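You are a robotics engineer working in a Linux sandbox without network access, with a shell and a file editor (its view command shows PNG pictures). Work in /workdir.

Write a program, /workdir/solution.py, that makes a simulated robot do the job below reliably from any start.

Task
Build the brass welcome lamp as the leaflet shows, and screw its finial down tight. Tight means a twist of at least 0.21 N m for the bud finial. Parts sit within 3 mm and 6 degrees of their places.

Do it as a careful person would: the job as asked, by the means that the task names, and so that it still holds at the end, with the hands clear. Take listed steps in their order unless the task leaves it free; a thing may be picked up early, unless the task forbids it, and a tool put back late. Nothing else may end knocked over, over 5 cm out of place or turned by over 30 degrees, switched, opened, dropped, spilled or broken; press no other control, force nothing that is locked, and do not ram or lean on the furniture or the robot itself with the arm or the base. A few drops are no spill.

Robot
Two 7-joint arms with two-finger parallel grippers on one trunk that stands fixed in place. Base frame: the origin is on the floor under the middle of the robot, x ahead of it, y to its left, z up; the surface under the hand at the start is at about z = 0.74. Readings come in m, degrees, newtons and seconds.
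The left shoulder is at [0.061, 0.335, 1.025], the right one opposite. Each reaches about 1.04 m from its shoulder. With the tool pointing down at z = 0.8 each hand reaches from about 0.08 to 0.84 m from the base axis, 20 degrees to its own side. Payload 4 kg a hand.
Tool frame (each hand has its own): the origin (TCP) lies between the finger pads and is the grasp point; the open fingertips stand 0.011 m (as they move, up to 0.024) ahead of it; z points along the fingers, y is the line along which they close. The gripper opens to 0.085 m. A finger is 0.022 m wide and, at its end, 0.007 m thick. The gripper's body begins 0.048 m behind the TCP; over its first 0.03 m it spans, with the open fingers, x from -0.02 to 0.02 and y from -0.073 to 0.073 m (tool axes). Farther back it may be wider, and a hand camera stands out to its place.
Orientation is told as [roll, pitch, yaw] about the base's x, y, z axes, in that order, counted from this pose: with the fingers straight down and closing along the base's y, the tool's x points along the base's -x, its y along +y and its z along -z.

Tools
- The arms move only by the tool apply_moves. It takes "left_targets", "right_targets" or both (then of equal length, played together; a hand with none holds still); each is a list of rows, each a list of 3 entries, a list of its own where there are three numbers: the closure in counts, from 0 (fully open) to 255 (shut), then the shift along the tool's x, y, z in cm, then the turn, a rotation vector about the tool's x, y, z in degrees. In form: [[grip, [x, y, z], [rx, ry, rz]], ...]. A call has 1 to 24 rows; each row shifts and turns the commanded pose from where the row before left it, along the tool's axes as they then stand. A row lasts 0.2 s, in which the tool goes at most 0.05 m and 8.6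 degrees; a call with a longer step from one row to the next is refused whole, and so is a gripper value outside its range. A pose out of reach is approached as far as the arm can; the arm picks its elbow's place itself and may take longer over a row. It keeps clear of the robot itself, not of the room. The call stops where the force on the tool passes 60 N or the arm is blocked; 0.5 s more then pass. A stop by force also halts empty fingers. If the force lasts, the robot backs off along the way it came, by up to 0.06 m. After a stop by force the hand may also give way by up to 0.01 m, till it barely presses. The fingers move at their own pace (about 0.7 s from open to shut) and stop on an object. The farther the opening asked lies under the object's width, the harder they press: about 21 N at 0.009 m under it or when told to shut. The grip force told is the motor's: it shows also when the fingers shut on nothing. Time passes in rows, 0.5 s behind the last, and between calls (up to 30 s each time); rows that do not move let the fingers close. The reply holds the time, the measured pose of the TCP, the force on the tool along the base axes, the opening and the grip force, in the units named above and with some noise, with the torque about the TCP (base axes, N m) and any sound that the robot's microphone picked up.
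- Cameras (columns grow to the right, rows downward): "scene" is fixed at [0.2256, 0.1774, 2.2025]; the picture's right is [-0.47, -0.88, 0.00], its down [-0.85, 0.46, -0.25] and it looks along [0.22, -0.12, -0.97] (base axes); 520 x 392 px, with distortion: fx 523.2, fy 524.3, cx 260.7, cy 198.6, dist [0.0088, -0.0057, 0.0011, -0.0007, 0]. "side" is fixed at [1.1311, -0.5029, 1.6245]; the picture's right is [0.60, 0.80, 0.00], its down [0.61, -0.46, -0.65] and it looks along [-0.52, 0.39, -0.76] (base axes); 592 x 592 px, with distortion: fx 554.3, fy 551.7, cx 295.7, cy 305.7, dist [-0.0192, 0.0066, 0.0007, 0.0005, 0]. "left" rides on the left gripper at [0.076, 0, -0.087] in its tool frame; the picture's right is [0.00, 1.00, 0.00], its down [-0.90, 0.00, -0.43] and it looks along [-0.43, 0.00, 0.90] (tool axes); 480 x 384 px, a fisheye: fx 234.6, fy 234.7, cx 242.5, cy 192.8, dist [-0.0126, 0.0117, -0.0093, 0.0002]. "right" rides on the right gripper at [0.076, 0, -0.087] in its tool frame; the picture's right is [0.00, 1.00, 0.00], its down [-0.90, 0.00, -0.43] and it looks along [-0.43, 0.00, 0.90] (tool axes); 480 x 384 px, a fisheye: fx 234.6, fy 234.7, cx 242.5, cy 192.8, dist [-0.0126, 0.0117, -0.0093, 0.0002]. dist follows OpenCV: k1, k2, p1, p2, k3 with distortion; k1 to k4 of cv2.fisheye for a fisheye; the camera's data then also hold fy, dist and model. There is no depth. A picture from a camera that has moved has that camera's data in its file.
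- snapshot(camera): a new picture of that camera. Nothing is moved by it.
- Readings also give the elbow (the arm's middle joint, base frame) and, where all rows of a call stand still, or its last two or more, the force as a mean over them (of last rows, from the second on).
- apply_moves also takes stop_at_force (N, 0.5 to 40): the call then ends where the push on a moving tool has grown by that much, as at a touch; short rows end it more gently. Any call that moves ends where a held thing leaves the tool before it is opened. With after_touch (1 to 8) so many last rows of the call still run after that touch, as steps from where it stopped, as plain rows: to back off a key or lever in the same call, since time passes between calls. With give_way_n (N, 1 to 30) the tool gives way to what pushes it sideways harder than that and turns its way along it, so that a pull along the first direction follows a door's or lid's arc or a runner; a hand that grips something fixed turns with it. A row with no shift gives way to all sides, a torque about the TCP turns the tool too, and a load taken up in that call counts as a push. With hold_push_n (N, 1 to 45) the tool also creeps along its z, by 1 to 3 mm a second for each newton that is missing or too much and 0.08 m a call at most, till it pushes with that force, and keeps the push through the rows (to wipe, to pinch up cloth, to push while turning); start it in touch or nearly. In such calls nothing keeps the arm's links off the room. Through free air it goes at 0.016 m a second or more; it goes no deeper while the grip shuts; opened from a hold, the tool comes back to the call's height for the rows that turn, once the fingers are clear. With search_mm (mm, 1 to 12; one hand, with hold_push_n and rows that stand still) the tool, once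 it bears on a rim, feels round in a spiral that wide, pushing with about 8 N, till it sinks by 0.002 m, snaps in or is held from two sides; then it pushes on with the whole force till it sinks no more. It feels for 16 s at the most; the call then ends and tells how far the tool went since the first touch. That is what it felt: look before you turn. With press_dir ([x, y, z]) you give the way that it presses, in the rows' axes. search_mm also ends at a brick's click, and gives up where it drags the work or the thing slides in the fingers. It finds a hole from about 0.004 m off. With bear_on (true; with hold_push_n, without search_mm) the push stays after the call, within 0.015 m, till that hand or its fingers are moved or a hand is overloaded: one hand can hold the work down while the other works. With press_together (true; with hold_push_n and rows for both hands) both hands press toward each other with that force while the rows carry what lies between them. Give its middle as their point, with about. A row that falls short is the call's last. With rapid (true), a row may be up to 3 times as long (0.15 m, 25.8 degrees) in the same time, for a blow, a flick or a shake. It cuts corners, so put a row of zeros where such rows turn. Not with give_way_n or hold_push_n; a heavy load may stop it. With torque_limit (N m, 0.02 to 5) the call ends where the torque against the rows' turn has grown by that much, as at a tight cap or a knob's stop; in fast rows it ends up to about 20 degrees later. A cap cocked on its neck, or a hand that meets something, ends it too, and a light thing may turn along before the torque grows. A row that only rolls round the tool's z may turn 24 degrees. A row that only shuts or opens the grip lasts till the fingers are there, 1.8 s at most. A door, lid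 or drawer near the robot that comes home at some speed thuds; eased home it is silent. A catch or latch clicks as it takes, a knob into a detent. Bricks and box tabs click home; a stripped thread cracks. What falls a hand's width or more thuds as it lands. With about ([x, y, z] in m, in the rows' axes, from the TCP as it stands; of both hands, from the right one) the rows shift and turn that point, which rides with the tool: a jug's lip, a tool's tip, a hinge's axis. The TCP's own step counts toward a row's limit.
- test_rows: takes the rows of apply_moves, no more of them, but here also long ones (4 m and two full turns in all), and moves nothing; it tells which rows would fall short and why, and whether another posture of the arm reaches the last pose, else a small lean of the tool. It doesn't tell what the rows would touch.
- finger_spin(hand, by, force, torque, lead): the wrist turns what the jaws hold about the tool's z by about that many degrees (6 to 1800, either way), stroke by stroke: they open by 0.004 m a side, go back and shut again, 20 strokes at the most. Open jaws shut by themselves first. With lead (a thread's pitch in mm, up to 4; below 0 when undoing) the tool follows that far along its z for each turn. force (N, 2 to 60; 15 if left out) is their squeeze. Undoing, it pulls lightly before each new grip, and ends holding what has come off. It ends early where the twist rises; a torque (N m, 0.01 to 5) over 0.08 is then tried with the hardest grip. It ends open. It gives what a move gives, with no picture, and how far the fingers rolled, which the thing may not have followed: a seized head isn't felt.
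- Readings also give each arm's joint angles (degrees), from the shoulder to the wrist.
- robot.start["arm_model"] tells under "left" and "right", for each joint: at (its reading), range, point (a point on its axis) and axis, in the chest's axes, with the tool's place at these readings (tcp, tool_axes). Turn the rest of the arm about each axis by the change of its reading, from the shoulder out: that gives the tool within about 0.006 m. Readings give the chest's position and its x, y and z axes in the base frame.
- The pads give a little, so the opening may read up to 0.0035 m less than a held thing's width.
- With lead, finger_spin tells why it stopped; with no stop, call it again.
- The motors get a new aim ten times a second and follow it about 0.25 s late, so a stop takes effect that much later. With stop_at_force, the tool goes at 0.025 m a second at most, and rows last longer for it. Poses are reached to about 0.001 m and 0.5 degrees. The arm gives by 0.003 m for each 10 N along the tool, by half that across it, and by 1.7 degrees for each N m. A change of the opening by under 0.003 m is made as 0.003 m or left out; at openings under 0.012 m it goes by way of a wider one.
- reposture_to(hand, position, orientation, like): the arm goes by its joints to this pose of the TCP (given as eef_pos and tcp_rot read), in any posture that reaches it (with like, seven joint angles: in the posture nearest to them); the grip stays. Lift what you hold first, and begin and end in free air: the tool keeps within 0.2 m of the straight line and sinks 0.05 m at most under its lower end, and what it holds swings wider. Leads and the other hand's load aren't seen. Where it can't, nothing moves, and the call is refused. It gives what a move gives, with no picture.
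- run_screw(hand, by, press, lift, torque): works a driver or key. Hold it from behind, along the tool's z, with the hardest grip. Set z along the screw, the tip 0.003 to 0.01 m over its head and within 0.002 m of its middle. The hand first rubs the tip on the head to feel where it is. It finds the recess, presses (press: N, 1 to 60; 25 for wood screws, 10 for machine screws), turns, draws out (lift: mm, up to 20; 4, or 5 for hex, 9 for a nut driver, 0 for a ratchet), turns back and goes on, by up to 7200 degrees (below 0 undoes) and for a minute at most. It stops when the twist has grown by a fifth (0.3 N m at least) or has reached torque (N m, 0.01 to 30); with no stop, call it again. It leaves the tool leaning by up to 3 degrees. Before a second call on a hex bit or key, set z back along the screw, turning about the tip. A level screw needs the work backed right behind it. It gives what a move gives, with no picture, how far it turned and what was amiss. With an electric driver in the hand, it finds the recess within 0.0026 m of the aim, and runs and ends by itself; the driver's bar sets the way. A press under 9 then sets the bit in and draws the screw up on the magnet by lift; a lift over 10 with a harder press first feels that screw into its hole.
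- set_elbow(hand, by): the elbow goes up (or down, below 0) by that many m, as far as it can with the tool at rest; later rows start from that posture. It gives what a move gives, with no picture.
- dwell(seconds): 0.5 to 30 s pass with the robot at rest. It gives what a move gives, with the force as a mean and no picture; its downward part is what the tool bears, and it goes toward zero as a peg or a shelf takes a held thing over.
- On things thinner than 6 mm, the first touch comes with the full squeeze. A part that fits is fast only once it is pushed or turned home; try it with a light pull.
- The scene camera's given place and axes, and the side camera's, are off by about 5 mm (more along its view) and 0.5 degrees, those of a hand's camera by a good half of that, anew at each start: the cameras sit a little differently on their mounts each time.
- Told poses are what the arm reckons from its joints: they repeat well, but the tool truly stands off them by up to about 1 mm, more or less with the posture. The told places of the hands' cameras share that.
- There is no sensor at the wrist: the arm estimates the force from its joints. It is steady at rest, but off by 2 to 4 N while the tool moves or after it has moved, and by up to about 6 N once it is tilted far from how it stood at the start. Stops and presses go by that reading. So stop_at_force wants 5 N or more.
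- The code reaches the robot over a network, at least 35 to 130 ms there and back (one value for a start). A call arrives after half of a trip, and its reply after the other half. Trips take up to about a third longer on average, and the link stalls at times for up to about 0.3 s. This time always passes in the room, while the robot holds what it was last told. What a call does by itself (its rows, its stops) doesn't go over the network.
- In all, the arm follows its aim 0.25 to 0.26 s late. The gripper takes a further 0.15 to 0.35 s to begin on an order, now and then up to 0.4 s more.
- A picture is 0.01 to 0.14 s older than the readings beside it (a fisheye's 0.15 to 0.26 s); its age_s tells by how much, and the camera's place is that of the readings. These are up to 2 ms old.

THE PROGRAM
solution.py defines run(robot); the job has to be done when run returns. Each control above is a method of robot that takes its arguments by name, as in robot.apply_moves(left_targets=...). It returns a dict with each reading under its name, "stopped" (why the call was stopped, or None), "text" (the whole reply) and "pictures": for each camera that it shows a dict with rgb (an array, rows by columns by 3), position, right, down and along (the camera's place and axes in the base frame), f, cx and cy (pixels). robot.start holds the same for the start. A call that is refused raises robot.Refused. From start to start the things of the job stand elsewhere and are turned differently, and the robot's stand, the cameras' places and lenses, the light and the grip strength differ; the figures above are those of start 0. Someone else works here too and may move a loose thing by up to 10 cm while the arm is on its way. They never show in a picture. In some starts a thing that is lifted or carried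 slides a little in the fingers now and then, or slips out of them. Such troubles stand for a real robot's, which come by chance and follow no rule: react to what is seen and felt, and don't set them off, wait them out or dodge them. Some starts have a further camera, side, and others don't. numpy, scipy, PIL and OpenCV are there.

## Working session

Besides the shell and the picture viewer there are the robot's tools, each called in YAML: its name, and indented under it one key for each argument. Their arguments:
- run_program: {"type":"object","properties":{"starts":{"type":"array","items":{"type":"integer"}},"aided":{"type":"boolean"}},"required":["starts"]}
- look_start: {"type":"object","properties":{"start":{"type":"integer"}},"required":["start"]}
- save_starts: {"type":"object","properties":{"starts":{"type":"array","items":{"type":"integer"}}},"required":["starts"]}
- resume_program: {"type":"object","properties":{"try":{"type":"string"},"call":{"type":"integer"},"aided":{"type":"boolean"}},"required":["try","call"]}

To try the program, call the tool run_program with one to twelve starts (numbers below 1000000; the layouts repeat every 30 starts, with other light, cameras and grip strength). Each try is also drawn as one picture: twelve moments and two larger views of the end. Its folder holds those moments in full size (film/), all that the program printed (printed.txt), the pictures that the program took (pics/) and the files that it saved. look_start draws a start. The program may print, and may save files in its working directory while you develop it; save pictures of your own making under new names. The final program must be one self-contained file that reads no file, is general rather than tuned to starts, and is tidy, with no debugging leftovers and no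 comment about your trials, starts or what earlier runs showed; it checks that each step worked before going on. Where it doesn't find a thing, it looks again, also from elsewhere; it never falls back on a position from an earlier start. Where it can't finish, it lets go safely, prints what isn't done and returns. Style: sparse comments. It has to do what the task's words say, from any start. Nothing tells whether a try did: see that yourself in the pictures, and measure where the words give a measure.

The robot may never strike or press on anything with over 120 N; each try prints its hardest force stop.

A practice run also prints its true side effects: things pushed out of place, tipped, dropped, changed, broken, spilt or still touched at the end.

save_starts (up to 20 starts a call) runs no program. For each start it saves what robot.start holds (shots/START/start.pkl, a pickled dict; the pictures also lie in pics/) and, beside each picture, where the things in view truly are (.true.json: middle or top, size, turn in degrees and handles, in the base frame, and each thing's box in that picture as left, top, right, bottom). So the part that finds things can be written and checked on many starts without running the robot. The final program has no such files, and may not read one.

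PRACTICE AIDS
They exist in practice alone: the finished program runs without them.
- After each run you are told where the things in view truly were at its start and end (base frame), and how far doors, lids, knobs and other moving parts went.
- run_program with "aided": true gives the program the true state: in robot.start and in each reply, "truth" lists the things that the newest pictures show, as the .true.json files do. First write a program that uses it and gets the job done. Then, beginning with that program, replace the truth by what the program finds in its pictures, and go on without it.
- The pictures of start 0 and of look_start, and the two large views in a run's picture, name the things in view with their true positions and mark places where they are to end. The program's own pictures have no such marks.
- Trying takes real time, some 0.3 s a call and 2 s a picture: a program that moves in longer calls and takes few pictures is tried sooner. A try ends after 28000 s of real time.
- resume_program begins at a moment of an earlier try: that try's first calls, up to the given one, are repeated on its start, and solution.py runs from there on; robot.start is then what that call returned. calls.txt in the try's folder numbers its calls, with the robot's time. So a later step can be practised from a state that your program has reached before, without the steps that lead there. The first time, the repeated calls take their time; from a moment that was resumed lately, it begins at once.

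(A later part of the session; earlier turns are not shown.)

```bash
cd /workdir && sed -n 255,392p src/g_job.py
```

```text
        self.failures.append(tool)
        if hand.feel(shift(way * 7) @ tool, 8, 5.0) or hand.feel(shift(way * 1.5) @ tool, 6, 1.5):
            raise Setback(f'the fingers met something on the way to the {part.shape.name}')
        self.confirm(part, views + [hand.look()], others)
        hand.settle(part.pose @ grip.pose, 0.7)
        hand.set_opening(grip.width - 12)
        if not -5 < hand.opening - grip.width < 2.5:
            raise Setback(f'the fingers did not shut on the {part.shape.name}')
        self.failures.pop()
        return True

    def pick(self, plan):
        hand, part, grip, way = plan
        if not self.grasp(plan):
            return False
        self.loose.remove(part)
        hand.held = Thing(part.shape, inverse(hand.pose) @ part.pose, GRIPPED)
        hand.back_out()
        self.check_hold(hand, [hand.look()])
        return True

    def pose_in(self, seat, hand):
        """The number of the seat's pose that suits the way the part is held, or None."""
        leaving = self.leaving(seat, slack=2.0)
        tools = [goal @ inverse(hand.held.pose) for goal in self.goals(seat)]
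        return cheapest((abs(heading(hand.pose[:3, 1] @ tool[:3, 1::-1])) / 400, number,
                         [(leaving, hand, tool, Z, *hand.grip[1:3])]) for number, tool in enumerate(tools))[1]

    def bring(self, hand, seat):
        """Carries the held part over the seat, and tells which of the seat's poses it is to take."""
        number = self.pose_in(seat, hand)
        if number is None:
            raise Setback(f'the {hand.held.shape.name} cannot be set down as it is held')
        self.travel(hand, above(self.goals(seat)[number] @ inverse(hand.held.pose), self.leaving(seat).distance))
        return number

    def put_down(self, hand, seat):
        shape, pose = hand.held.shape, self.goals(seat)[self.bring(hand, seat)]
        part = Thing(shape, pose, RESTING if pose[2, 2] > shape.rests[0][2, 2] - 0.01 else LYING)
        self.check_hold(hand, [hand.look()])
        tool = part.pose @ inverse(hand.held.pose)
        hand.move(above(tool, HOVER))
        hand.way_out = hand.pose
        if hand.feel(above(tool, 5), 8, 5.0):
            raise Setback('the place is not free')
        hand.feel(above(tool, -1.5), 5, 1.0)
        hand.let_go()
        hand.back_out()
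        self.loose.append(part)
        self.measure(part, [hand.look()], 0.3, coarse=(6, 4, 3))

    def get_rid(self, hand):
        """Sets the held part down in a roomy place, as upright as it can be."""
        part = Thing(hand.held.shape, hand.pose @ hand.held.pose)
        for rest, spot in itertools.product(part.shape.rests, self.spots(part)):
            seat = on_table(part.shape, [spot @ spin @ rest for spin in SPINS[::2]])
            if self.pose_in(seat, hand) is not None:
                return self.put_down(hand, seat)
        raise Setback(f'there is no place for the {part.shape.name}')

    def lay_down(self, hand):
        """Lowers whatever the fingers hold till it touches the table, and lets go."""
        part = Thing(hand.held.shape, hand.pose @ hand.held.pose)
        for spot in self.spots(part):
            poses = route(hand, shift(spot[:3, 3] + 110 * Z - part.centre) @ hand.pose, self.surroundings(hand))
            if poses:
                hand.follow(poses)
                hand.way_out = hand.pose
                hand.feel(above(hand.pose, -table_clearance(hand.pose, hand.opening)), 6, 4.0)
                hand.let_go()
                hand.back_out()
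                return
        raise Setback(f'there is no way to set the {part.shape.name} down')

    def spots(self, part):
        """Roomy places on the table within easy reach, clear of the lamp and of the foot's way to its site."""
        low, high = self.table
        size = part.shape.radius
        places = lattice(low + size + 25, high - size - 25, 20.0)
        room = cKDTree(np.concatenate([outline_of(thing) for thing in self.things(part)])).query(places)[0] - size
        reach = np.min([length(places - hand.shoulder[:2]) for hand in self.hands], 0)
        cost = 3 * (1 - np.minimum(room, 70) / 70) + ((reach - 480) / 150) ** 4 + length(places - part.centre[:2]) / 500
        free = (room > 12) & (length(places - self.site) > 165 + size)
        free &= gap_to_lane(places, self.lamp[0].pose[:2, 3], self.site) > 85 + size
        chosen = []
        for place in places[free][np.argsort(cost[free])]:
            if all(length(place - other) > 45 for other in chosen):
                chosen.append(place)
        return [shift(*place, TABLE) for place in chosen[:60]]

    def can_take(self, part):
        """Whether a hand will get at the part, with a grip that can right it, when its turn comes."""
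        lamp = lamp_before(Thing(FOOT, shift(*self.site, TABLE)), part.shape)
        gone = [other for other in self.loose if STEPS.index(other.shape) < STEPS.index(part.shape)]
        taking = Passage(self.things(part, *self.lamp, *gone) + lamp, [part], HOVER, 3.5)
        return cheapest(ways_to_take(self.hands, part, righting_grips(part), taking))[0] < 5

    def set_aside(self, part, *tests):
        """Moves the part, as upright as can be, to where it passes the first test possible; False if nowhere."""
        here = part.pose
        if part.shape is ARM and here[2, 2] < 0.7 and self.hand_over(part):
            return True

        def passes(test, pose):
            part.pose = pose
            passed = has_moved(part, here, 40, 360) or abs(pose[2, 2] - here[2, 2]) > 0.3 or test is tests[0]
            passed = passed and test(part)
            part.pose = here
            return passed

        takes = ways_to_take(self.hands, part, all_grips(part.shape), self.taking(part))
        takes = [take for take in takes if cheapest([take])[1]]
        leaving = self.leaving(on_table(part.shape, []), part)
        for rest, test in itertools.product(part.shape.rests, tests):
            suited = [take for take in takes if can_rest(part.shape, rest, take[1].grip)]
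            for spot in self.spots(part)[:30] if suited else []:
                poses = [spot @ spin @ rest for spin in SPINS[::2]]
                if cheapest(ways_to_carry(suited, on_table(part.shape, poses).poses, leaving))[1] is None:
                    continue
                if abs(rest[2, 2]) > 0.99:
                    seat = on_table(part.shape, poses if passes(test, poses[0]) else [])
                else:
                    seat = on_table(part.shape, [pose for pose in poses if passes(test, pose)])
                _, plan = cheapest(ways_to_carry(suited, seat.poses, leaving))
                if plan:
                    note('SET ASIDE', part.shape.name, part.centre, 'to', seat.poses[0][:2, 3], plan.hand.name, plan.grip[1:], test.__name__, 'tilt', round(tilt_of(here @ DOWN)), round(tilt_of(rest @ DOWN)))  #DEV
                    if self.pick(plan):
                        self.put_down(plan.hand, seat)
                    return True
        return False

    def unblock(self, parts):
        """Moves one of these parts to a better place, or else a neighbour that hems it in."""
        for tests in ((self.can_add, self.can_take), (self.can_add, bool)):
            if any(self.set_aside(part, *tests) for part in parts):
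                return

        def gap(other):
```

```bash
cd /workdir && cat src/c_vision.py src/f_plan.py
```

```text
# ---------------------------------------------------------------- the hand's own shape

FULL_OPENING = 85.3


def tip_depth(opening):
    return math.sqrt(57.15 ** 2 - (opening / 2 - 5.35) ** 2) - 32.4


class Gripper:
    """The hand as boxes in the tool frame, each with the room that it should be given."""

    def __init__(self, opening):
        tip, side = tip_depth(opening), opening / 2
        paired = [((-11, side, tip - 38), (11, side + 7.5, tip), 0),
                  ((-9, side + 3, tip - 38), (9, side + 14, tip - 5), 0),
                  ((-18, side + 2, tip - 52), (18, side + 17, tip - 33), 1),
                  ((-18, 8, -70), (18, side * 0.3 + 62, tip - 44), 1)]
        boxes = paired + [((a, -e, c), (d, -b, f), room) for (a, b, c), (d, e, f), room in paired]
        boxes += [((-20, -45, -100), (20, 45, -48), 2), ((-38, -38, -170), (38, 38, -80), 2),
                  ((-54, -16, -118), (-30, 16, -82), 2), ((-46, -46, -330), (46, 46, -140), 6),
                  ((38, -46, -172), (82, 46, -138), 5), ((38, -16, -140), (99, 16, -92), 3),
                  ((64, -16, -100), (92, 16, -82), 3)]
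        self.lows, self.highs, self.room = (np.array(column, float) for column in zip(*boxes))
        self.corners = np.array([list(itertools.product(*zip(*box))) for box in zip(self.lows, self.highs)])
        self.centre, self.radius = np.array([0, 0, -150.0]), 200.0

    def distance(self, points):
        return box_distance(points[..., None, :], self.lows, self.highs).min(-1)

    def skin(self):
        points = np.concatenate([lattice(low, high, 7.0) for low, high in zip(self.lows, self.highs)])
        return points[self.distance(points) > -0.5]

    def hides(self, points, eye, margin):
        """Which of these tool frame points lie behind the fingers, seen from the eye."""
        reach = 1 / (points - eye + 1e-9)[:, None]
        a, b = (self.lows[:9] - margin - eye) * reach, (self.highs[:9] + margin - eye) * reach
        enters, leaves = np.minimum(a, b).max(-1), np.maximum(a, b).min(-1)
        return ((enters < leaves) & (enters < 1) & (leaves > 0)).any(1)


def gripper(opening, known={}):
    key = round(2 * opening) / 2
    if key not in known:
        known[key] = Gripper(key)
    return known[key]


# ---------------------------------------------------------------- pictures

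BRASS_HUE = 0.155


def colour_maps(rgb):
    """How yellow and how red each pixel is, whatever its brightness."""
    smooth = cv2.GaussianBlur(np.asarray(rgb, np.float32), (0, 0), 0.8)
    total = smooth.sum(-1) + 20
    return smooth @ np.float32([-0.24, 1, -0.76]) / total, (smooth[..., 0] - smooth[..., 2]) / total


class Camera:
    """A hand's camera: its place in the tool frame as told and as calibrated, and how it renders colours."""

    def __init__(self, picture, tool):
        pose = shift(np.array(picture['position']) * 1000)
        left, _, right = np.linalg.svd(np.array([picture['right'], picture['down'], picture['along']]).T)
        pose[:3, :3] = left @ right
        self.told = self.pose = inverse(tool) @ pose
        self.focal = np.array([picture['f'], picture['fy']])
        self.middle = np.array([picture['cx'], picture['cy']])
        self.distortion = np.r_[picture['dist'][::-1], 1]
        self.size = np.array(np.shape(picture['rgb'])[1::-1])
        self.table_hue, self.saturation = 0.0, 1.0

    def balance(self, pictures):
        """Learns the hues of the table and of brass from pictures that show both."""
        hues = []
        for rgb in pictures:
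            hue, red = colour_maps(rgb)
            hues.append(hue[(red > 0.03) & (rgb.mean(-1) > 50)])
        hues = np.concatenate(hues)
        self.table_hue = np.median(hues)
        hues = hues - self.table_hue
        self.saturation = np.median(hues[hues > 0.65 * np.percentile(hues, 99.5)]) / BRASS_HUE


class View:
    """A fisheye picture with the tool's pose, the fingers and what they held when it was taken."""

    def __init__(self, rgb, camera, tool, fingers, held=None):
        self.rgb, self.camera, self.tool, self.fingers, self.held = rgb, camera, tool, fingers, held

    def colours(self):
        hue, red = colour_maps(self.rgb)
        return (hue - self.camera.table_hue) / self.camera.saturation, red / self.camera.saturation

    def maps(self):
        """Brightness, yellowness, and how much each pixel looks like brass."""
        rgb = cv2.GaussianBlur(self.rgb.astype(np.float32), (0, 0), 0.55)
        brass = np.clip((self.colours[0] - 0.04) / 0.075, 0, 1)
        return np.dstack([rgb.mean(-1), rgb @ np.float32([-0.36, 1.5, -1.14]), brass]).astype(np.float32)

    @property
    def eye(self):
        return carry(self.tool, self.camera.pose[:3, 3])

    def in_tool_frame(self):
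        view = copy.copy(self)
        view.maps, view.tool, view.held = self.maps, np.eye(4), None
        return view

    def project(self, points):
        camera = self.camera
        local = uncarry(self.tool @ camera.pose, points)
        aside = np.hypot(local[..., 0], local[..., 1]) + 1e-9
        angle = np.arctan2(aside, local[..., 2])
        bent = angle * np.polyval(camera.distortion, angle * angle)
        return local[..., :2] * (bent / aside)[..., None] * camera.focal + camera.middle

    def sees(self, points, margin=2.0):
        pixels = self.project(points)
        shown = ((pixels >= 3) & (pixels <= self.camera.size - 4)).all(-1)
        shown &= length(pixels - self.camera.middle) < 1.02 * self.camera.focal[0]
        eye = self.camera.pose[:3, 3]
        if self.fingers:
            shown[shown] = ~self.fingers.hides(uncarry(self.tool, points[shown]), eye, margin)
        if self.held:
            local = uncarry(self.tool, points[shown])
            shown[shown] = ~self.held.pierced(local, unit(eye - local), -margin)
        return shown


def read(image, pixels, smooth=cv2.INTER_LINEAR):
    return cv2.remap(image, pixels.astype(np.float32), None, smooth, borderMode=cv2.BORDER_REPLICATE)


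# ---------------------------------------------------------------- fitting shapes to edges

RESTING = np.array([20, 20, 0.4, 0.2, 0.2, 30])
LYING = np.array([20, 20, 0.8, 6, 6, 30])
LOOSE = np.array([20, 20, 8, 15, 15, 30.0])


class Thing:
    """A shape at a pose; spread is how far off its shift and turn may be, firm a way along which it is known."""

    def __init__(self, shape, pose, spread=RESTING, firm=np.zeros(3)):
        self.shape, self.pose, self.spread, self.firm = shape, pose, spread, firm

    @property
    def centre(self):
        return carry(self.pose, self.shape.centre)

    @property
    def stiffness(self):
        """How firmly a fit holds on to the present pose; a round thing never spins."""
        spin = self.pose[:3, 2] * (self.shape.period == 0)
        return np.diag(self.spread ** -2.0) + block_diag(np.outer(self.firm, self.firm), 100 * np.outer(spin, spin))

    def distance(self, points):
        return self.shape.distance(uncarry(self.pose, points))

    def pierced(self, starts, ways, depth, far=math.inf):
        """Which rays of that length get at least that deep into the thing."""
        middle = np.einsum('ni,ni->n', self.centre - starts, ways)
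        miss = length(starts + ways * middle[:, None] - self.centre)
        half = np.sqrt(np.maximum((self.shape.radius + 1) ** 2 - miss ** 2, 0))
        at, end = np.maximum(middle - half, 0), np.minimum(middle + half, far)
        hit, going = np.zeros(len(starts), bool), np.flatnonzero(end > at)
        starts, ways = uncarry(self.pose, starts), ways @ self.pose[:3, :3]
        while len(going):
            steps = at[going, None] + 1.1 * np.arange(6)
            gap = self.shape.distance(starts[going, None] + ways[going, None] * steps[..., None])
            hit[going] = gap.min(1) < -depth
            at[going] = steps[:, -1] + np.maximum(gap[:, -1] * 0.8, 1.1)
            going = going[~hit[going] & (at[going] < end[going])]
        return hit


class Edges:
    """The edges of a thing that one view should show, and where the picture has them."""

    def __init__(self, thing, view, others=(), creases=True, keep=None, most=260):
        self.thing, self.view = thing, view
        shape = thing.shape
        ways = unit(uncarry(thing.pose, view.eye) - shape.points)
        front = np.einsum('nki,ni->nk', shape.faces, ways) > 0
        contour = front[:, 0] != front[:, 1]
        chosen = contour | (creases & shape.sharp & front.all(1))
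        if keep is not None:
            chosen &= keep(shape.points)
        index = np.flatnonzero(chosen)
        span = length(np.cross(shape.along[index], ways[index]))
        index = index[span > 0.3 * length(shape.along[index])]
        index = index[view.sees(carry(thing.pose, shape.points[index]), 1.5)]
        stride = len(index) // (2 * most) + 1
        index = index[::stride]
        points = carry(thing.pose, shape.points[index])
        ways = unit(view.eye - points)
        across = unit(np.cross(shape.along[index] @ thing.pose[:3, :3].T, ways))
        outward = shape.faces[index].sum(1) @ thing.pose[:3, :3].T
        across *= np.where(np.einsum('ni,ni->n', across, outward) < 0, -1, 1)[:, None]
        shown = ~thing.pierced(points + 1.5 * ways + 0.15 * unit(outward), ways, 0.2)
        for other in others:
            if other is not thing:
                shown &= ~other.pierced(points + 3 * ways, ways, -0.6, length(view.eye - points))
        self.index, points, ways, across = index[shown], points[shown], ways[shown], across[shown]
        self.across = across @ thing.pose[:3, :3]
        self.outer = (contour & shape.brass)[self.index] & ~thing.pierced(points + 1.2 * across, -ways, 0.0)
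        for other in others:
            if not creases and other is not thing and other.shape in KIT:
                self.outer &= ~other.pierced(points + 1.2 * across, -ways, 0.0)
        pixels = length(np.cross(shape.along[self.index] @ thing.pose[:3, :3].T, ways)) * stride
        self.span = np.minimum(pixels * view.camera.focal[0] / length(view.eye - points), 4.0)

    def measure(self, reach, by_colour=False):
        """Sets the offset in pixels of each edge, its weight, and the pixels per mm across it."""
        pose, view = self.thing.pose, self.view
        self.points = carry(pose, self.thing.shape.points[self.index])
        across = self.across @ pose[:3, :3].T
        self.pixels = view.project(self.points)
        tangent = unit(view.project(self.points + 0.1 * self.thing.shape.along[self.index] @ pose[:3, :3].T)
                       - self.pixels)
        self.normal = np.stack([tangent[:, 1], -tangent[:, 0]], 1)
        gain = np.einsum('ni,ni->n', view.project(self.points + 0.1 * across) - self.pixels, self.normal) / 0.1
        self.normal *= np.sign(gain)[:, None]
        self.gain = across * np.abs(gain)[:, None]
        self.offset, found = find_edges(view.maps, self.pixels, self.normal, reach, self.outer, by_colour)
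        self.weight = self.span * found * (self.outer if by_colour else np.where(self.outer, 1.0, 0.6))

    def slopes(self, pivot):
        return np.hstack([self.gain, np.cross(self.points - pivot, self.gain) * math.radians(1)])

    def robust_weight(self, offset, scale):
        """Weights that ignore stray matches; a whole view is never trusted beyond about 0.3 pixels."""
        weight = self.weight * np.maximum(1 - (offset / scale) ** 2, 0) ** 2
        return weight * 25 / (25 + self.span.sum())


def find_edges(maps, pixels, normals, reach, outer, by_colour):
    if not len(pixels):
        return np.zeros(0), np.zeros(0)
    steps = np.arange(-math.ceil(2 * reach) - 2, math.ceil(2 * reach) + 3) * 0.5
    profile = read(maps, pixels[:, None] + normals[:, None] * steps[:, None], cv2.INTER_CUBIC)
    slope, steps = profile[:, 2:] - profile[:, :-2], steps[1:-1]
    if by_colour:
        response = np.maximum(-slope[..., 2], 0) * 40
    else:
        response = np.hypot(slope[..., 0], slope[..., 1])
        response *= np.where(outer[:, None] & (slope[..., 2] > 0.08), 0.3, 1)
    inner = response[:, 1:-1]
    peak = (inner >= response[:, :-2]) & (inner > response[:, 2:])
    best = (np.sqrt(inner) * peak * np.exp(-0.5 * (steps[1:-1] / reach) ** 2)).argmax(1)
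    rows = np.arange(len(pixels))
    before, top, after = (response[rows, best + k] for k in range(3))
    offset = steps[best + 1] + 0.25 * (before - after) / np.minimum(before - 2 * top + after, -1e-6)
    found = peak[rows, best] * np.clip((top - 2.5) / 6, 0, 1)
    return np.where(found > 0, offset, 0), found


def align(thing, edges, reach, prior, by_colour=False):
    """One robust least squares step of the thing's pose toward the edges found."""
    for part in edges:
        part.measure(reach, by_colour)
    pivot = thing.centre
    slopes = [part.slopes(pivot) for part in edges]
    pull = step_between(thing.pose, prior, thing.shape.centre)
    step, stiffness = np.zeros(6), thing.stiffness
    for scale in np.array([2.0, 1.3, 0.9, 0.7]) * reach:
        matrix, vector = stiffness, stiffness @ pull
        for part, slope in zip(edges, slopes):
            weight = part.robust_weight(part.offset - slope @ step, max(scale, 1.0))
            matrix, vector = matrix + (slope.T * weight) @ slope, vector + (slope.T * weight) @ part.offset
        step = np.linalg.solve(matrix, vector)
    thing.pose = nudged(thing.pose, step, pivot)
    thing.doubt = np.sqrt(np.diag(np.linalg.inv(matrix)))  #DEV


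def agreement(edges, tolerance, by_colour=False):
    """The share of the expected edges that the pictures show in the right place."""
    hits = expected = 0.0
    for part in edges:
        part.measure(2 * tolerance, by_colour)
        hits += part.weight @ np.exp(-0.5 * (part.offset / tolerance) ** 2)
        expected += part.span @ (part.outer if by_colour else np.where(part.outer, 1.0, 0.6))
    return hits / (expected + 10)


def fit(thing, views, others=(), coarse=(), fine=(2.5, 1.5, 1.5), keep=None):
    """Moves the thing onto its edges, first by colour alone, and tells how well they agree."""
    prior = thing.pose
    for reaches, by_colour in ((coarse, True), (fine, False)):
        for count, reach in enumerate(reaches):
            if count % 2 == 0:
                edges = [Edges(thing, view, others, not by_colour, keep) for view in views]
            align(thing, edges, reach, prior, by_colour)
    return agreement(edges, 0.8, not fine)


# ---------------------------------------------------------------- grips and plans

Grip = collections.namedtuple('Grip', 'pose width opening cost')
Plan = collections.namedtuple('Plan', 'hand part grip way')
SPINS = [turn(Z, angle) for angle in range(0, 360, 15)]
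PITCHES = (0, 20, -20, -32, -40, 45, -45)
ANY_PITCH = range(-165, 181, 15)
HOVER = 60.0
STEEPEST = 53.0


def pinches(width, point, depth, pitches=PITCHES, corner=0, spare=14.0, frame=np.eye(4), cost=0.0):
    """Grips with the point that far behind the fingertips, near the pads' low (corner 1) or high (-1) corner."""
    grips = []
    for pitch in pitches:
        on_pad = -9 * corner * np.clip(pitch / 25, -1, 1), 0, tip_depth(width) - depth
        pose = frame @ shift(point) @ turn(Y, pitch) @ DOWN @ inverse(shift(on_pad))
        slant = wrap(pitch, 90) if abs(pitch) > 70 else pitch
        grips.append(Grip(pose, width, min(width + spare, FULL_OPENING), cost + (slant / 55) ** 2))
    return grips


def all_round(*families):
    return [grip._replace(pose=spin @ grip.pose) for grips in families for grip in grips for spin in SPINS]


def either_way(*families):
    return [grip._replace(pose=grip.pose @ turn(Z, roll)) for grips in families for grip in grips for roll in (0, 180)]


def lengthwise(rest):
    """Upright grips on the two ends of an arm that lies on its side."""
    grips = []
    for z, yaw in itertools.product(range(12, 23, 2), (-6, -3, 0, 3, 6)):
        end = shift(carry(rest, (ARM.low[0], 0, z))) @ turn(Z, heading(rest[:3, 0]) + 90)
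        frame = inverse(rest) @ end @ shift(0, -40, 0) @ turn(Z, yaw)
        across, along, _ = uncarry(frame, ARM.skin).T
        along = along[np.abs(across) < 11]
        grips += pinches(80, (0, (along.min() + along.max()) / 2, 0), 2.6, (0,), frame=frame, cost=0.5 + abs(yaw) / 20)
    return grips


GRIPS = {
    FOOT: all_round(pinches(8, 62 * Z, 12, (-40, -48), spare=28)),
    BELL: all_round(pinches(29.4, 33 * Z, 7)),
    LARGE_DISH: all_round(pinches(26, 9 * Z, 2.5, corner=1)),
    BALL: all_round(pinches(38, 20 * Z, 8)),
    HUB: all_round(pinches(78, 6 * Z, 2.5, corner=1)),
    CAP: all_round(pinches(63, 4.5 * Z, 2.5, corner=1, spare=10)),
    SPOOL: all_round(pinches(28, 43.6 * Z, 7)),
    SMALL_DISH: all_round(pinches(26, 11 * Z, 2.5, corner=1, spare=10)),
    FINIAL: all_round(pinches(32, 17.5 * Z, 7, (0,))),
    CUP: all_round(pinches(38, 21 * Z, 6)),
    ARM: either_way(pinches(ARM_WIDTH, (16, 0, 20), 3, (0, 16, 30), spare=13),
                    pinches(ARM_WIDTH, (25, 0, 27), 7, (-16, 0, 16, 30, 44), spare=13, cost=0.4)),
}
SPARE_GRIPS = {
    BELL: all_round(pinches(45, 5 * Z, 5, ANY_PITCH, cost=0.3), pinches(29.4, 33 * Z, 4, (60, -60, 75, -75))),
    BALL: all_round(pinches(38, 20 * Z, 8, ANY_PITCH, cost=0.3)),
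    HUB: all_round(*(pinches(78, 10 * Z, 2.5, ANY_PITCH, corner, cost=0.3) for corner in (1, -1))),
    CAP: all_round(*(pinches(63, 4 * Z, 2.5, ANY_PITCH, corner, cost=0.3) for corner in (1, -1))),
    SPOOL: all_round(pinches(28, 43.6 * Z, 5, ANY_PITCH, cost=0.3)),
    FINIAL: all_round(pinches(32, 17.5 * Z, 7, (42, -42, 47, -47)), pinches(32, 17.5 * Z, 7, ANY_PITCH, cost=0.3)),
    CUP: all_round(pinches(38, 21 * Z, 5, ANY_PITCH, cost=0.3),
                   *(pinches(38, 21 * Z, 3, (120, -120, 135, -135, 150, -150, 180), corner, cost=0.6)
                     for corner in (1, -1))),
    ARM: either_way(*map(lengthwise, ARM.rests[1:]),
                    *(pinches(width, point, depth, range(-64, 49, 16), spare=10, cost=0.5) for width, point, depth in (
                        (ARM_WIDTH, (22, 0, 24), 4), (ARM_WIDTH, (36, 0, 28), 5), (22, (PEG_AT, 0, 26), 4)))),
}
TENON_GRIPS = either_way(*(pinches(TENON_HEIGHT, (-3, side * TENON_HEIGHT / 2, 0), 3.4, (6,), frame=turn(X, side * 90))
                           for side in (1, -1)))


class Passage:
    """Rates the straight way on which a hand comes to a pose to grip or to let go."""

    def __init__(self, things, own, distance, margin, slack=0.0, failures=()):
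        self.things, self.own, self.failures = Obstacles(things), Obstacles(own), failures
        self.distance, self.margin, self.slack, self.known = distance, margin, slack, {}

    def remembered(self, rate, hand, tool, way, *more):
        key = rate.__name__, hand.name, (tool.round(2) + 0.0).tobytes(), way[2] == 1, *more
            self.known[key] = rate(hand, tool, way, *more)

    def strain(self, hand, tool, way):
        if tilt_of(tool) > STEEPEST + 3 * self.slack:
            return math.inf
        return max(hand.strain(tool), hand.strain(shift(way * self.distance) @ tool))

    def tightness(self, hand, tool, way, width, opening):
        poses = [shift(way * far) @ tool for far in np.linspace(0, self.distance, int(self.distance / 18) + 2)]
        if table_clearance(tool, width) < 0.4 - self.slack / 2 or not hand.reaches(poses):
            return math.inf
        least, own = self.things.clearance(hand, tool, width), 4.0
        for pose in poses:
            least = min(least, self.things.clearance(hand, pose, opening))
            own = min(own, self.own.clearance(hand, pose, opening))
            if min(least - self.margin, own - 0.4) < -self.slack:
                return math.inf
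        misses = (step_between(tool, failure, np.zeros(3)) for failure in self.failures)
        failed = sum(length(miss[:3]) < 2.5 and length(miss[3:]) < 5 for miss in misses)
        return math.inf if failed > 1 else 2 * (1 - least / FAR) ** 3 + 1.5 * (1 - own / 4) ** 2 + 2 * failed


def cheapest(options):
    """Each option is a choice and the passages that it takes; they are looked at closely only while they can win."""
    rated = [(cost + sum(passage.remembered(passage.strain, *where[:3]) for passage, *where in passages),
              choice, passages) for cost, choice, passages in options]
    least, best = math.inf, None
    for cost, choice, passages in sorted(rated, key=lambda entry: entry[0]):
        if cost >= least:
            break
        for passage, *where in passages:
            if cost < least:
                cost += passage.remembered(passage.tightness, *where)
        if cost < least:
            least, best = cost, choice
    return least, best


def all_grips(shape):
    return GRIPS[shape] + SPARE_GRIPS.get(shape, [])


def rolled(shape, pose):
    """The poses in which a part that lies in that pose looks the same."""
    return [pose] if shape is ARM or abs(pose[2, 2]) > 0.99 else [pose @ spin for spin in SPINS]


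def can_rest(shape, rest, grip):
    """Whether the grip can set its part down in that way."""
    tools = (pose @ grip.pose for pose in rolled(shape, above(rest, TABLE)))
    return any(tilt_of(tool) < STEEPEST and table_clearance(tool, grip.width) > 0.4 for tool in tools)


@functools.cache
def resting_grips(shape, count):
    return [grip for grip in all_grips(shape) if any(can_rest(shape, rest, grip) for rest in shape.rests[:count])]


def righting_grips(part):
    """The grips that can set the part down upright, or at least more so than it lies."""
    better = [tilt_of(rest @ DOWN) < tilt_of(part.pose @ DOWN) - 20 for rest in part.shape.rests]
    return resting_grips(part.shape, max(sum(better), 1)) + TENON_GRIPS * (part.shape is ARM)


def ways_to_take(hands, part, grips, passage):
    for hand in hands:
        for grip in grips:
            tool = part.pose @ grip.pose
            for cost, way in ((0.0, Z), (1.5, -tool[:3, 2])):
                if passage.remembered(passage.strain, hand, tool, way) < math.inf:
                    yield grip.cost + cost, Plan(hand, part, grip, way), [(passage, hand, tool, way, *grip[1:3])]


def ways_to_carry(takes, goals, leaving):
    for cost, plan, passages in takes:
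        for goal in goals:
            tool = goal @ plan.grip.pose
            if tool[2, 2] < -0.5 and leaving.remembered(leaving.strain, plan.hand, tool, Z) < math.inf:
                yield cost, plan, passages + [(leaving, plan.hand, tool, Z, *plan.grip[1:3])]


def hands_apart(first, second):
    """Whether two hands can come to these grips on one part, and leave them, without touching."""
    backs = [shift(-far * Z) for far in (0, 15, 30)]
    pairs = [(first.pose, second.pose @ back) for back in backs] + [(first.pose @ back, second.pose) for back in backs]
    return all(gripper(second.opening).distance(carry(inverse(b) @ a, gripper(first.opening).skin)).min() > 5
               for a, b in pairs)


def ways_to_meet(giver, given, taker, grips, passage):
    """Poses in the air at which the taker, coming from its own side, can grip what the giver holds."""
    for grip in filter(functools.partial(hands_apart, given), grips):
        first, second = given.pose[:3, 2], grip.pose[:3, 2]
        up, left, axes = -unit(first + second), unit(second - first) * giver.side, np.eye(4)
        axes[:3, :3] = np.cross(left, up), left, up
        for x, y, z, yaw in itertools.product((420, 500, 580), range(-240, 241, 120), (110, 190, 270), (-25, 0, 25)):
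            pose = shift(x, y, TABLE + z) @ turn(Z, yaw) @ axes
            passages = [(passage, hand, pose @ each.pose, -(pose @ each.pose)[:3, 2], *each[1:3])
                        for hand, each in ((giver, given), (taker, grip))]
            yield grip.cost + z / 200, (pose, grip), passages
```

```bash
cd /workdir && sed -n 386,408p src/g_job.py; cat src/z_devlog.py dump.py st.py; ls runs | tail -30
```

```text
    def unblock(self, parts):
        """Moves one of these parts to a better place, or else a neighbour that hems it in."""
        for tests in ((self.can_add, self.can_take), (self.can_add, bool)):
            if any(self.set_aside(part, *tests) for part in parts):
                return

        def gap(other):
            return min(length(other.centre - part.centre) for part in parts) - other.shape.radius

        def out_of_the_way(other):
            return gap(other) > 130 and self.can_take(other)

        neighbours = sorted((other for other in self.loose if other not in parts and gap(other) < 70), key=gap)
        if not any(self.set_aside(other, out_of_the_way) for other in neighbours):
            note('BOLDER', self.boldness)  #DEV
            self.boldness = (self.boldness + 1.5) % 6
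            if not self.boldness:
                raise Setback(f'the {parts[0].shape.name} lies where neither hand can take it')

    def hand_over(self, part):
        """Stands up an arm that lies on its side: one hand lifts it by the tenon, the other takes it from there."""
        _, plan = cheapest(ways_to_take(self.hands, part, TENON_GRIPS, self.taking(part)))
        if plan is None:
#DEVFILE
import pickle, time, sys, resource, traceback
LOG = open('log.txt', 'w')
VIEWS, FITS = {}, []
np.set_printoptions(precision=1, suppress=True, linewidth=200)
def note(*a):
    print(*a, file=LOG); LOG.flush()
CALLS = [0, 0]
MAX_SETBACKS = 10
Camera.size = np.array([480, 384])
def note_call(hand, control, arguments):
    CALLS[0] += 1
    r = hand.readings; rows = arguments.get(hand.name + '_targets', [])
    opts = {k: v for k, v in arguments.items() if k not in ('hand', 'camera', hand.name + '_targets', 'position', 'orientation', 'like')}
    q = np.array(hand.reading('joint angles')) * [-hand.side, 1, hand.side, 1, hand.side, 1, hand.side]; mine = hand.posture(hand.pose)
    extra = ' | '.join(l for l in r['text'].split('\n') if l.strip() and not l.startswith(('left', 'right', 'chest', 'time', 'truth', 'stopped in row')) and 'centre' not in l)[:700] if control not in ('snapshot',) else ''
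    stopped = (r['stopped'] or '').replace('the force on the tool changed by as much as was asked', 'TOUCH').split('; the commanded')[0].replace('stopped in ', '')
    dq = '' if mine is None or np.abs(q - mine).max() < 12 else 'q %s %s' % (q.round().astype(int), mine.round().astype(int))
    note(' .%d' % CALLS[0], hand.name[0], control[:4], len(rows), opts or '', 't%.0f' % r['time'], hand.pose[:3, 3], 'F', np.array(hand.reading('ft_force')), 'w%.1f' % hand.opening, 'M', np.array(hand.reading('moment')).round(2).tolist(), dq, stopped, extra)
def note_view(view):
    view.number = CALLS[0]
    VIEWS[view.number] = dict(rgb=cv2.imencode('.png', view.rgb)[1], camera=view.camera, tool=view.tool, opening=2 * view.fingers.lows[0, 1], held=view.held and (view.held.shape.name, view.held.pose))
def note_fit(tag, thing, views, others, score, before, keep=None):
    d = step_between(before, thing.pose, np.zeros(3))
    note('fit', len(FITS), tag, getattr(thing.shape, 'name', ''), 'score %.2f' % score, 'at', thing.pose[:3, 3], 'moved', d, 'doubt', getattr(thing, 'doubt', np.zeros(6))[:3].round(2).tolist())
    FITS.append(dict(tag=tag, shape=thing.shape.name, pose=thing.pose, before=before, spread=thing.spread, score=score, local=bool(np.allclose(views[0].tool, np.eye(4))), views=[v.number for v in views], others=[(o.shape.name, o.pose) for o in others if hasattr(o.shape, 'name')]))
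def note_save(job):
    V = {n: dict(v, camera=None, hand=[h.name for h in job.hands if h.camera is v['camera']][0]) for n, v in VIEWS.items()}
    pickle.dump(dict(views=V, fits=FITS, cameras={h.name: vars(h.camera) for h in job.hands}), open('dump.pkl', 'wb'))
    pickle.dump(STATES, open('states.pkl', 'wb'))
STATES = {}
SHAPES = {s.name: s for s in (*KIT, RACK, LEAFLET)}
def note_state(job, step):
    pack = lambda things: [(t.shape.name, t.pose, t.spread) for t in things]
    note('STEP', step, 'call', CALLS[0], 'cpu %.0f' % time.process_time(), 'clock %.0f' % (time.time() - T0), 'MB', resource.getrusage(0).ru_maxrss // 1024)
    if step == 'survey': note_save(job)
    STATES[CALLS[0]] = copy.deepcopy(dict(step=step, things={k: pack(getattr(job, k)) for k in ('furniture', 'loose', 'lamp', 'doubtful')},
        rest={k: v for k, v in vars(job).items() if k not in ('furniture', 'loose', 'lamp', 'robot', 'hands', 'doubtful', 'askew')},
        hands=[dict({k: v for k, v in vars(h).items() if k not in ('robot', 'camera', 'readings', 'held', 'grip')}, camera=vars(h.camera), held=h.held and pack([h.held])[0], grip=h.grip and tuple(h.grip)) for h in job.hands]))
T0 = time.time()
def restore(robot, state, call):
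    job = Job.__new__(Job); job.robot = robot; job.unsure, job.prepared, job.tight, job.boldness, job.failures = False, True, False, 0.0, []; vars(job).update(state['rest']); job.askew, job.doubtful = [], [Thing(SHAPES[p[0]], *p[1:]) for p in [state.get('pending')] if p]; job.hands = []; CALLS[0] = call
    for k, things in state['things'].items(): setattr(job, k, [Thing(SHAPES[n], p, s) for n, p, s in things])
    for h in state['hands']:
        hand = Hand.__new__(Hand); vars(hand).update(h); hand.robot, hand.readings = robot, robot.start
        hand.held = h['held'] and Thing(SHAPES[h['held'][0]], *h['held'][1:]); hand.grip = h.get('grip') and Grip(*h['grip']); hand.way_out = h.get('way_out')
        hand.camera = Camera.__new__(Camera); vars(hand.camera).update(h['camera']); job.hands.append(hand)
    readings = robot.dwell(seconds=0.5); CALLS[0] += 1
    for hand in job.hands: hand.readings = readings
    return job
"""python3 dump.py RUN fit [fit...] : overlays of recorded fits -> v/d.png"""
from dev import *
SH={s.name:s for s in (*KIT,RACK,LEAFLET)}
Camera.size=np.array([480,384])
def load_dump(run):
    D=pickle.load(open(f'/workdir/runs/{run}/dump.pkl','rb')); C={}
    for n,c in D['cameras'].items(): C[n]=Camera.__new__(Camera); vars(C[n]).update(c)
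    class Lazy(dict):
        def __missing__(s,n):
            v=D['views'][n]; s[n]=View(cv2.imdecode(v['rgb'],1),C[v['hand']],v['tool'],gripper(v['opening']),v['held'] and Thing(SH[v['held'][0]],v['held'][1])); s[n].number=n; return s[n]
    return D,C,Lazy()
def get_fit(D,V,k):
    f=D['fits'][k]; views=[V[n].in_tool_frame() if f['local'] else V[n] for n in f['views']]
    return Thing(SH[f['shape']],f['pose'],f['spread']),views,[Thing(SH[n],p) for n,p in f['others'] if not np.allclose(p,f['before']) and not np.allclose(p,f['pose'])]
def surveys(run):
    """lists of the views of each survey"""
    D,C,V=load_dump(run); L=open(f'/workdir/runs/{run}/log.txt').read().split('\n'); out=[]; last=0
    for l in L:
        if l.startswith(' .'): last=int(l.split()[0][1:])
        if l.startswith('survey'): out.append([n for n in sorted(D['views']) if n<=last+1][-16:])
    return D,C,V,out
if __name__=='__main__':
    D,C,V=load_dump(sys.argv[1]); ims=[]
    for k in sys.argv[2:]:
        k,_,sel=k.partition(':'); t,views,others=get_fit(D,V,int(k))
        if sel: views=[views[int(c)] for c in sel]
        for v in views:
            im=draw(v,[t],others,size=(400,400)); cv2.putText(im,f'{k}/{v.number}',(3,14),0,0.5,(255,255,255),1); ims.append(im)
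    mont(ims,'/workdir/v/d.png',min(3,len(ims)))
from dev import *
import dev as _d; exec(open("/workdir/src/z_devlog.py").read().replace("LOG = open(\x27log.txt\x27, \x27w\x27)","LOG = sys.stdout"),vars(_d)); from dev import *
class FakeRobot:
    def __init__(s,hands):
        s.start={'time':0,'text':'','stopped':None}
        for h in hands:
            n=h['name']; s.start.update({n+'_eef_pos':h['home'][:3,3]/1000,n+'_tcp_rot':[0,0,180],n+'_width':0.0853})
    def dwell(s,**k): return s.start
def job_at(run,call):
    st=pickle.load(open(f'/workdir/runs/{run}/states.pkl','rb'))[call]
    return restore(FakeRobot(st['hands']),st,call)
020_start4
020_start5
020_start6
021_start5
022_start5
023_start5
024_start5
025_start0
025_start10
025_start11
025_start7
025_start8
025_start9
026_start10
027_start10
028_start11
028_start8
029_start11
030_start11
031_start11
032_start42
032_start45
032_start47
032_start49
033_start43
033_start44
033_start46
033_start48
033_start50
033_start51
```

```bash
cd /workdir && cat src/e_hand.py
```

```text
# ---------------------------------------------------------------- moving a hand

DOWN = np.diag([-1.0, 1, -1, 1])
UPPER_ARM, FOREARM, WRIST = 420.8, 314.3, 309.5
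MID_RANGE = np.array([0, 0, 0, 81.2, 0, 61, 0])
HALF_RANGE = np.array([95, 180, 1, 57.7, 120, 49, 158])
LEVERS = np.array([13, 13, 0, 10, 5.5, 5.5, 5])


class Setback(Exception):
    """A step went wrong in a way that a fresh look may mend."""


def tilt_of(tool):
    return angle_between(tool[:3, 2], -Z)


def above(pose, height):
    return shift(height * Z) @ pose


class Hand:
    def __init__(self, robot, name):
        self.robot, self.name, self.readings = robot, name, robot.start
        self.side = 1 if name == 'left' else -1
        self.shoulder = np.array(robot.start['chest position']) * 1000 + [60, 330 * self.side, 0]
        self.home = shift(380, 480 * self.side, 1110) @ turn(Z, 180) @ DOWN
        self.camera = Camera(robot.start['pictures'][name], self.pose)
        self.asked, self.held, self.grip, self.way_out = self.opening, None, None, None

    def reading(self, name):
        return self.readings[f'{self.name}_{name}']

    @property
    def pose(self):
        roll, pitch, yaw = self.reading('tcp_rot')
        return shift(np.array(self.reading('eef_pos')) * 1000) @ turn(Z, yaw) @ turn(Y, pitch) @ turn(X, roll) @ DOWN

    @property
    def opening(self):
        return min(self.reading('width') * 1000, FULL_OPENING)

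    def posture(self, tool):
        """The joint angles for that pose with the elbow up."""
        way = tool[:3, 3] - WRIST * tool[:3, 2] - self.shoulder
        azimuth, span = heading(way), min(max(math.sqrt(way @ way), 110), 735)
        lean = math.degrees(math.atan2(math.hypot(way[0], way[1]), way[2])
                            - math.acos((UPPER_ARM ** 2 + span ** 2 - FOREARM ** 2) / (2 * UPPER_ARM * span)))
        bend = math.degrees(math.acos((span ** 2 - UPPER_ARM ** 2 - FOREARM ** 2) / (2 * UPPER_ARM * FOREARM)))
        wrist = (turn(Y, -lean - bend) @ turn(Z, -azimuth) @ tool)[:3, :3]
        flex = math.degrees(math.acos(min(wrist[2, 2], 1)))
        return np.array([azimuth, lean, 0, bend, heading(wrist[:2, 2]), flex, heading((wrist[2, 0], -wrist[2, 1]))])

    def tool_at(self, angles):
        azimuth, lean, _, bend, twist, flex, roll = angles
        elbow = shift(self.shoulder) @ turn(Z, azimuth) @ turn(Y, lean) @ shift(UPPER_ARM * Z) @ turn(Y, bend)
        return elbow @ shift(FOREARM * Z) @ turn(Z, twist) @ turn(Y, flex) @ turn(Z, roll - 180) @ shift(WRIST * Z)

    def strain(self, tool):
        """About 0 in the middle of the joints' ranges, 1 and more near their ends, infinite beyond."""
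        if length(tool[:3, 3] - WRIST * tool[:3, 2] - self.shoulder) > 721:
            return math.inf
        angles = self.posture(tool)
        if (np.abs(angles - MID_RANGE) > HALF_RANGE).any():
            return math.inf
        return (((angles - MID_RANGE) / (0.95 * HALF_RANGE)) ** 4).sum()

    def reaches(self, poses):
        return all(self.strain(pose) < math.inf for pose in poses)

    def forearm(self, tool):
        """Points along the forearm, in the tool frame."""
        twist, flex, roll = self.posture(tool)[4:]
        way = (turn(Z, 180 - roll) @ turn(Y, -flex))[:3, 2]
        return -WRIST * Z - np.outer((50, 120, 190), way)

    def call(self, control, /, **arguments):
        try:
            self.readings = getattr(self.robot, control)(**arguments)
        except self.robot.Refused as reason:
            raise Setback(f'a move was refused: {reason}') from None
        note_call(self, control, arguments)  #DEV
        stopped = self.readings['stopped']
        if self.held and (self.opening < self.grip.width - 5.5 or 'left the tool' in (stopped or '')):
            self.held = None
            raise Setback(f'the {self.name} hand lost what it held')
        return stopped

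    def row(self, start, end):
        step = inverse(start) @ end
        count = round(255 * (1 - np.clip(self.asked / FULL_OPENING, 0, 1)))
        return [count, (step[:3, 3] / 10).tolist(), rotation_of(step).tolist()]

    def send(self, poses, **options):
        poses = [self.pose, *poses]
        rows = [self.row(start, end) for start, end in zip(poses, poses[1:])]
        for first in range(0, len(rows), 24):
            stopped = self.call('apply_moves', **{f'{self.name}_targets': rows[first:first + 24]}, **options)
            if stopped:
                return stopped
        return None

    def follow(self, poses):
        stopped = self.send(poses)
        if not stopped and 5 < length(self.pose[:3, 3] - poses[-1][:3, 3]) < 30:
            stopped = self.send(between(self.pose, poses[-1], 8.0))
        if stopped or length(self.pose[:3, 3] - poses[-1][:3, 3]) > 10:
            raise Setback(f'the {self.name} hand did not get through: {stopped}')

    def move(self, goal, step=25.0):
        self.follow(between(self.pose, goal, step))

    def settle(self, goal, tolerance=0.35):
        for _ in range(4):
            error = step_between(self.pose, goal, np.zeros(3))
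            if length(error[:3]) < tolerance and length(error[3:]) < 0.4:
                break
            self.move(goal, 10.0)

    def come_down(self, goal):
        """Stops just over the goal, in steps that each make good the last one's error."""
        for height, step in ((9, 10.0), (6.5, 3.0), (4.5, 3.0), (2.5, 3.0)):
            self.move(above(goal, height), step)

    def feel(self, goal, force, step):
        """Moves till the goal or a touch, and tells whether there was a touch."""
        return bool(self.send(between(self.pose, goal, step), stop_at_force=force))

    def press_down(self, level):
        """Lowers the held part with no pull to the side, and tells whether it came to rest at about that level."""
        for _ in range(4):
            if self.pose[2, 3] > level + 6:
                self.feel(above(self.pose, level + 4 - self.pose[2, 3]), 9, 5.0)
        for force in (6, 9, 12):
            self.feel(above(self.pose, max(level - 3 - self.pose[2, 3], -10)), force, 0.7)
            note('seated', self.pose[2, 3] - level)  #DEV
            if self.pose[2, 3] < level + 1.8:
                break
        return self.pose[2, 3] < level + 2.8

    def set_opening(self, opening):
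        self.asked = opening
        self.send([self.pose])

    def spin(self, angle, torque):
        """Screws what lies between the fingers down by that angle, and tells whether the twist stopped it."""
        stopped = self.call('finger_spin', hand=self.name, by=angle, force=20, torque=torque, lead=PITCH)
        self.asked = self.opening
        return 'twist' in (stopped or '')

    def let_go(self):
        self.held = None
        if self.grip:
            self.set_opening(max(self.grip.opening, self.opening))
        self.grip = None

    def back_out(self):
        """Goes straight to the pose from which the hand came into a tight place."""
        if self.way_out is not None:
            self.move(self.way_out, 8.0 if self.held else 12.0)
        self.way_out = None

    def view(self, rgb, tool):
        return View(rgb, self.camera, tool, gripper(self.opening + 1.5 * bool(self.held)), self.held)

    def look(self):
        self.send([self.pose])
        rgb = np.asarray(self.robot.snapshot(camera=self.name)['pictures'][self.name]['rgb'])
        CALLS[0] += 1  #DEV
        view = self.view(rgb, self.pose)
        note_view(view)  #DEV
        return view

    def straighten(self):
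        """Brings the arm home in the posture that the plans assume."""
        angles = self.posture(self.home) * [-self.side, 1, 1, 1, self.side, 1, self.side]
        self.call('reposture_to', hand=self.name, position=(self.home[:3, 3] / 1000).tolist(),
                  orientation=[0, 0, 180], like=angles.tolist())

    def as_thing(self):
        return Thing(gripper(self.opening), self.pose)


# ---------------------------------------------------------------- keeping clear

FAR = 14.0
CRUISE = TABLE + 110


def table_clearance(tool, opening):
    shape = gripper(opening)
    return (carry(tool, shape.corners)[..., 2].min(1) - shape.room).min() - TABLE


class Obstacles:
    def __init__(self, things):
        self.skins = [carry(thing.pose, thing.shape.skin) for thing in things]
        self.centres = np.array([thing.centre for thing in things]).reshape(-1, 3)
        self.radii = np.array([thing.shape.radius for thing in things])

    def clearance(self, hand, tool, opening, held=None):
        """How far the hand, its forearm and what it holds stay from the things, up to FAR."""
        shape, forearm = gripper(opening), hand.forearm(tool)
        lows, highs = np.r_[shape.lows, forearm - 50], np.r_[shape.highs, forearm + 50]
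        room, least = np.r_[shape.room, 5, 5, 5], FAR
        centres = uncarry(tool, self.centres)
        near = box_distance(centres[:, None], lows, highs) - self.radii[:, None] - room < FAR
        for index in np.flatnonzero(near.any(1)):
            boxes, points = near[index], uncarry(tool, self.skins[index])
            points = points[((points > lows[boxes].min(0) - 20) & (points < highs[boxes].max(0) + 20)).all(1)]
            if len(points):
                least = min(least, (box_distance(points[:, None], lows[boxes], highs[boxes]) - room[boxes]).min())
        if held:
            for index in np.flatnonzero(length(centres - held.centre) - self.radii < held.shape.radius + FAR):
                least = min(least, held.distance(uncarry(tool, self.skins[index])).min())
        return least

    def allow(self, hand, poses, margin):
        """Whether the hand can go through these poses without unwinding its wrist or coming too near."""
        if not hand.reaches(poses) or np.abs(np.diff([*map(hand.posture, poses)], axis=0)).max(initial=0) > 60:
            return False
        return all(self.clearance(hand, pose, hand.opening, hand.held) >= margin for pose in poses)


def lifted(hand, tool, level):
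    """The pose raised to that level, and drawn toward the shoulder if it is then out of reach."""
    tool = above(tool, max(level - tool[2, 3], 0))
    inward = unit((hand.shoulder - tool[:3, 3]) * [1, 1, 0])
    return next((pose for pose in (shift(inward * far) @ tool for far in range(0, 200, 20))
                 if hand.strain(pose) < 2.2), tool)


def route(hand, goal, obstacles):
    """Poses that lead the hand to the goal, as low and as direct as the things allow, or None."""
    start = hand.pose
    if not hand.reaches([goal]):
        return None

    def leg(first, last, margin):
        for winding in (0, 1) if margin > 8 else (0,):
            poses = between(first, last, 25.0 if hand.held else 35.0, winding)
            if obstacles.allow(hand, [first, *poses], margin):
                return poses
        return None

    margins = [min(obstacles.clearance(hand, pose, hand.opening, hand.held) - 1.5, 10) for pose in (start, goal)]
    lowest = max(min(start[2, 3], goal[2, 3]), CRUISE)
    for level in sorted({lowest, *(level for level in (930, 990, 1050, 1110) if level > lowest)}):
        stops, poses = [start, lifted(hand, start, level), lifted(hand, goal, level), goal], []
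        for first, last, margin in zip(stops, stops[1:], (margins[0], 10, margins[1])):
            part = leg(first, last, margin)
            if part is None:
                break
            poses += part
        else:
            return poses

    def free(pose):
        far = [length(pose[:3, 3] - end[:3, 3]) for end in (start, goal)]
        margin = min(10, margins[0] + 0.08 * far[0], margins[1] + 0.08 * far[1])
        floor = min(CRUISE, start[2, 3] + 0.3 * far[0], goal[2, 3] + 0.3 * far[1]) - 2
        inside = pose[2, 3] > floor and pose[0, 3] > 280 and tilt_of(pose) < 70
        return inside and obstacles.clearance(hand, pose, hand.opening, hand.held) >= margin

    return wander(hand, start, goal, free)


def wander(hand, start, goal, free):
    """A way of free poses, found by growing a tree of random steps from each end till the two meet."""

    def leg(first, last):
        count = int(np.abs(last - first) @ LEVERS / 20) + 1
        poses = [hand.tool_at(angles) for angles in np.linspace(first, last, count + 1)[1:]]
        return poses if all(free(pose) for phase in (2, 0, 1, 3) for pose in poses[phase::4]) else None

    random = np.random.default_rng(0)
    trees = [[(hand.posture(pose), [pose])] for pose in (start, goal)]
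    for attempt in range(800):
        tree, far_tree = trees[attempt % 2], trees[1 - attempt % 2]
        angles, poses = tree[int(len(tree) * random.random() ** 2)]
        aim = nudged(poses[-1], random.normal((0, 0, 35, 0, 0, 0), (45, 45, 35, 12, 12, 15)), poses[-1][:3, 3])
        step = hand.reaches([aim]) and leg(angles, hand.posture(aim))
        if step:
            tree.append((hand.posture(aim), poses + step))
            far_angles, far_poses = min(far_tree, key=lambda node: np.abs(node[0] - tree[-1][0]) @ LEVERS)
            link = leg(tree[-1][0], far_angles)
            if link:
                poses = poses + step + link + far_poses[-2::-1]
                poses = poses[::-1] if attempt % 2 else poses
                return poses[2:-1:2] + [goal]
    return None
```

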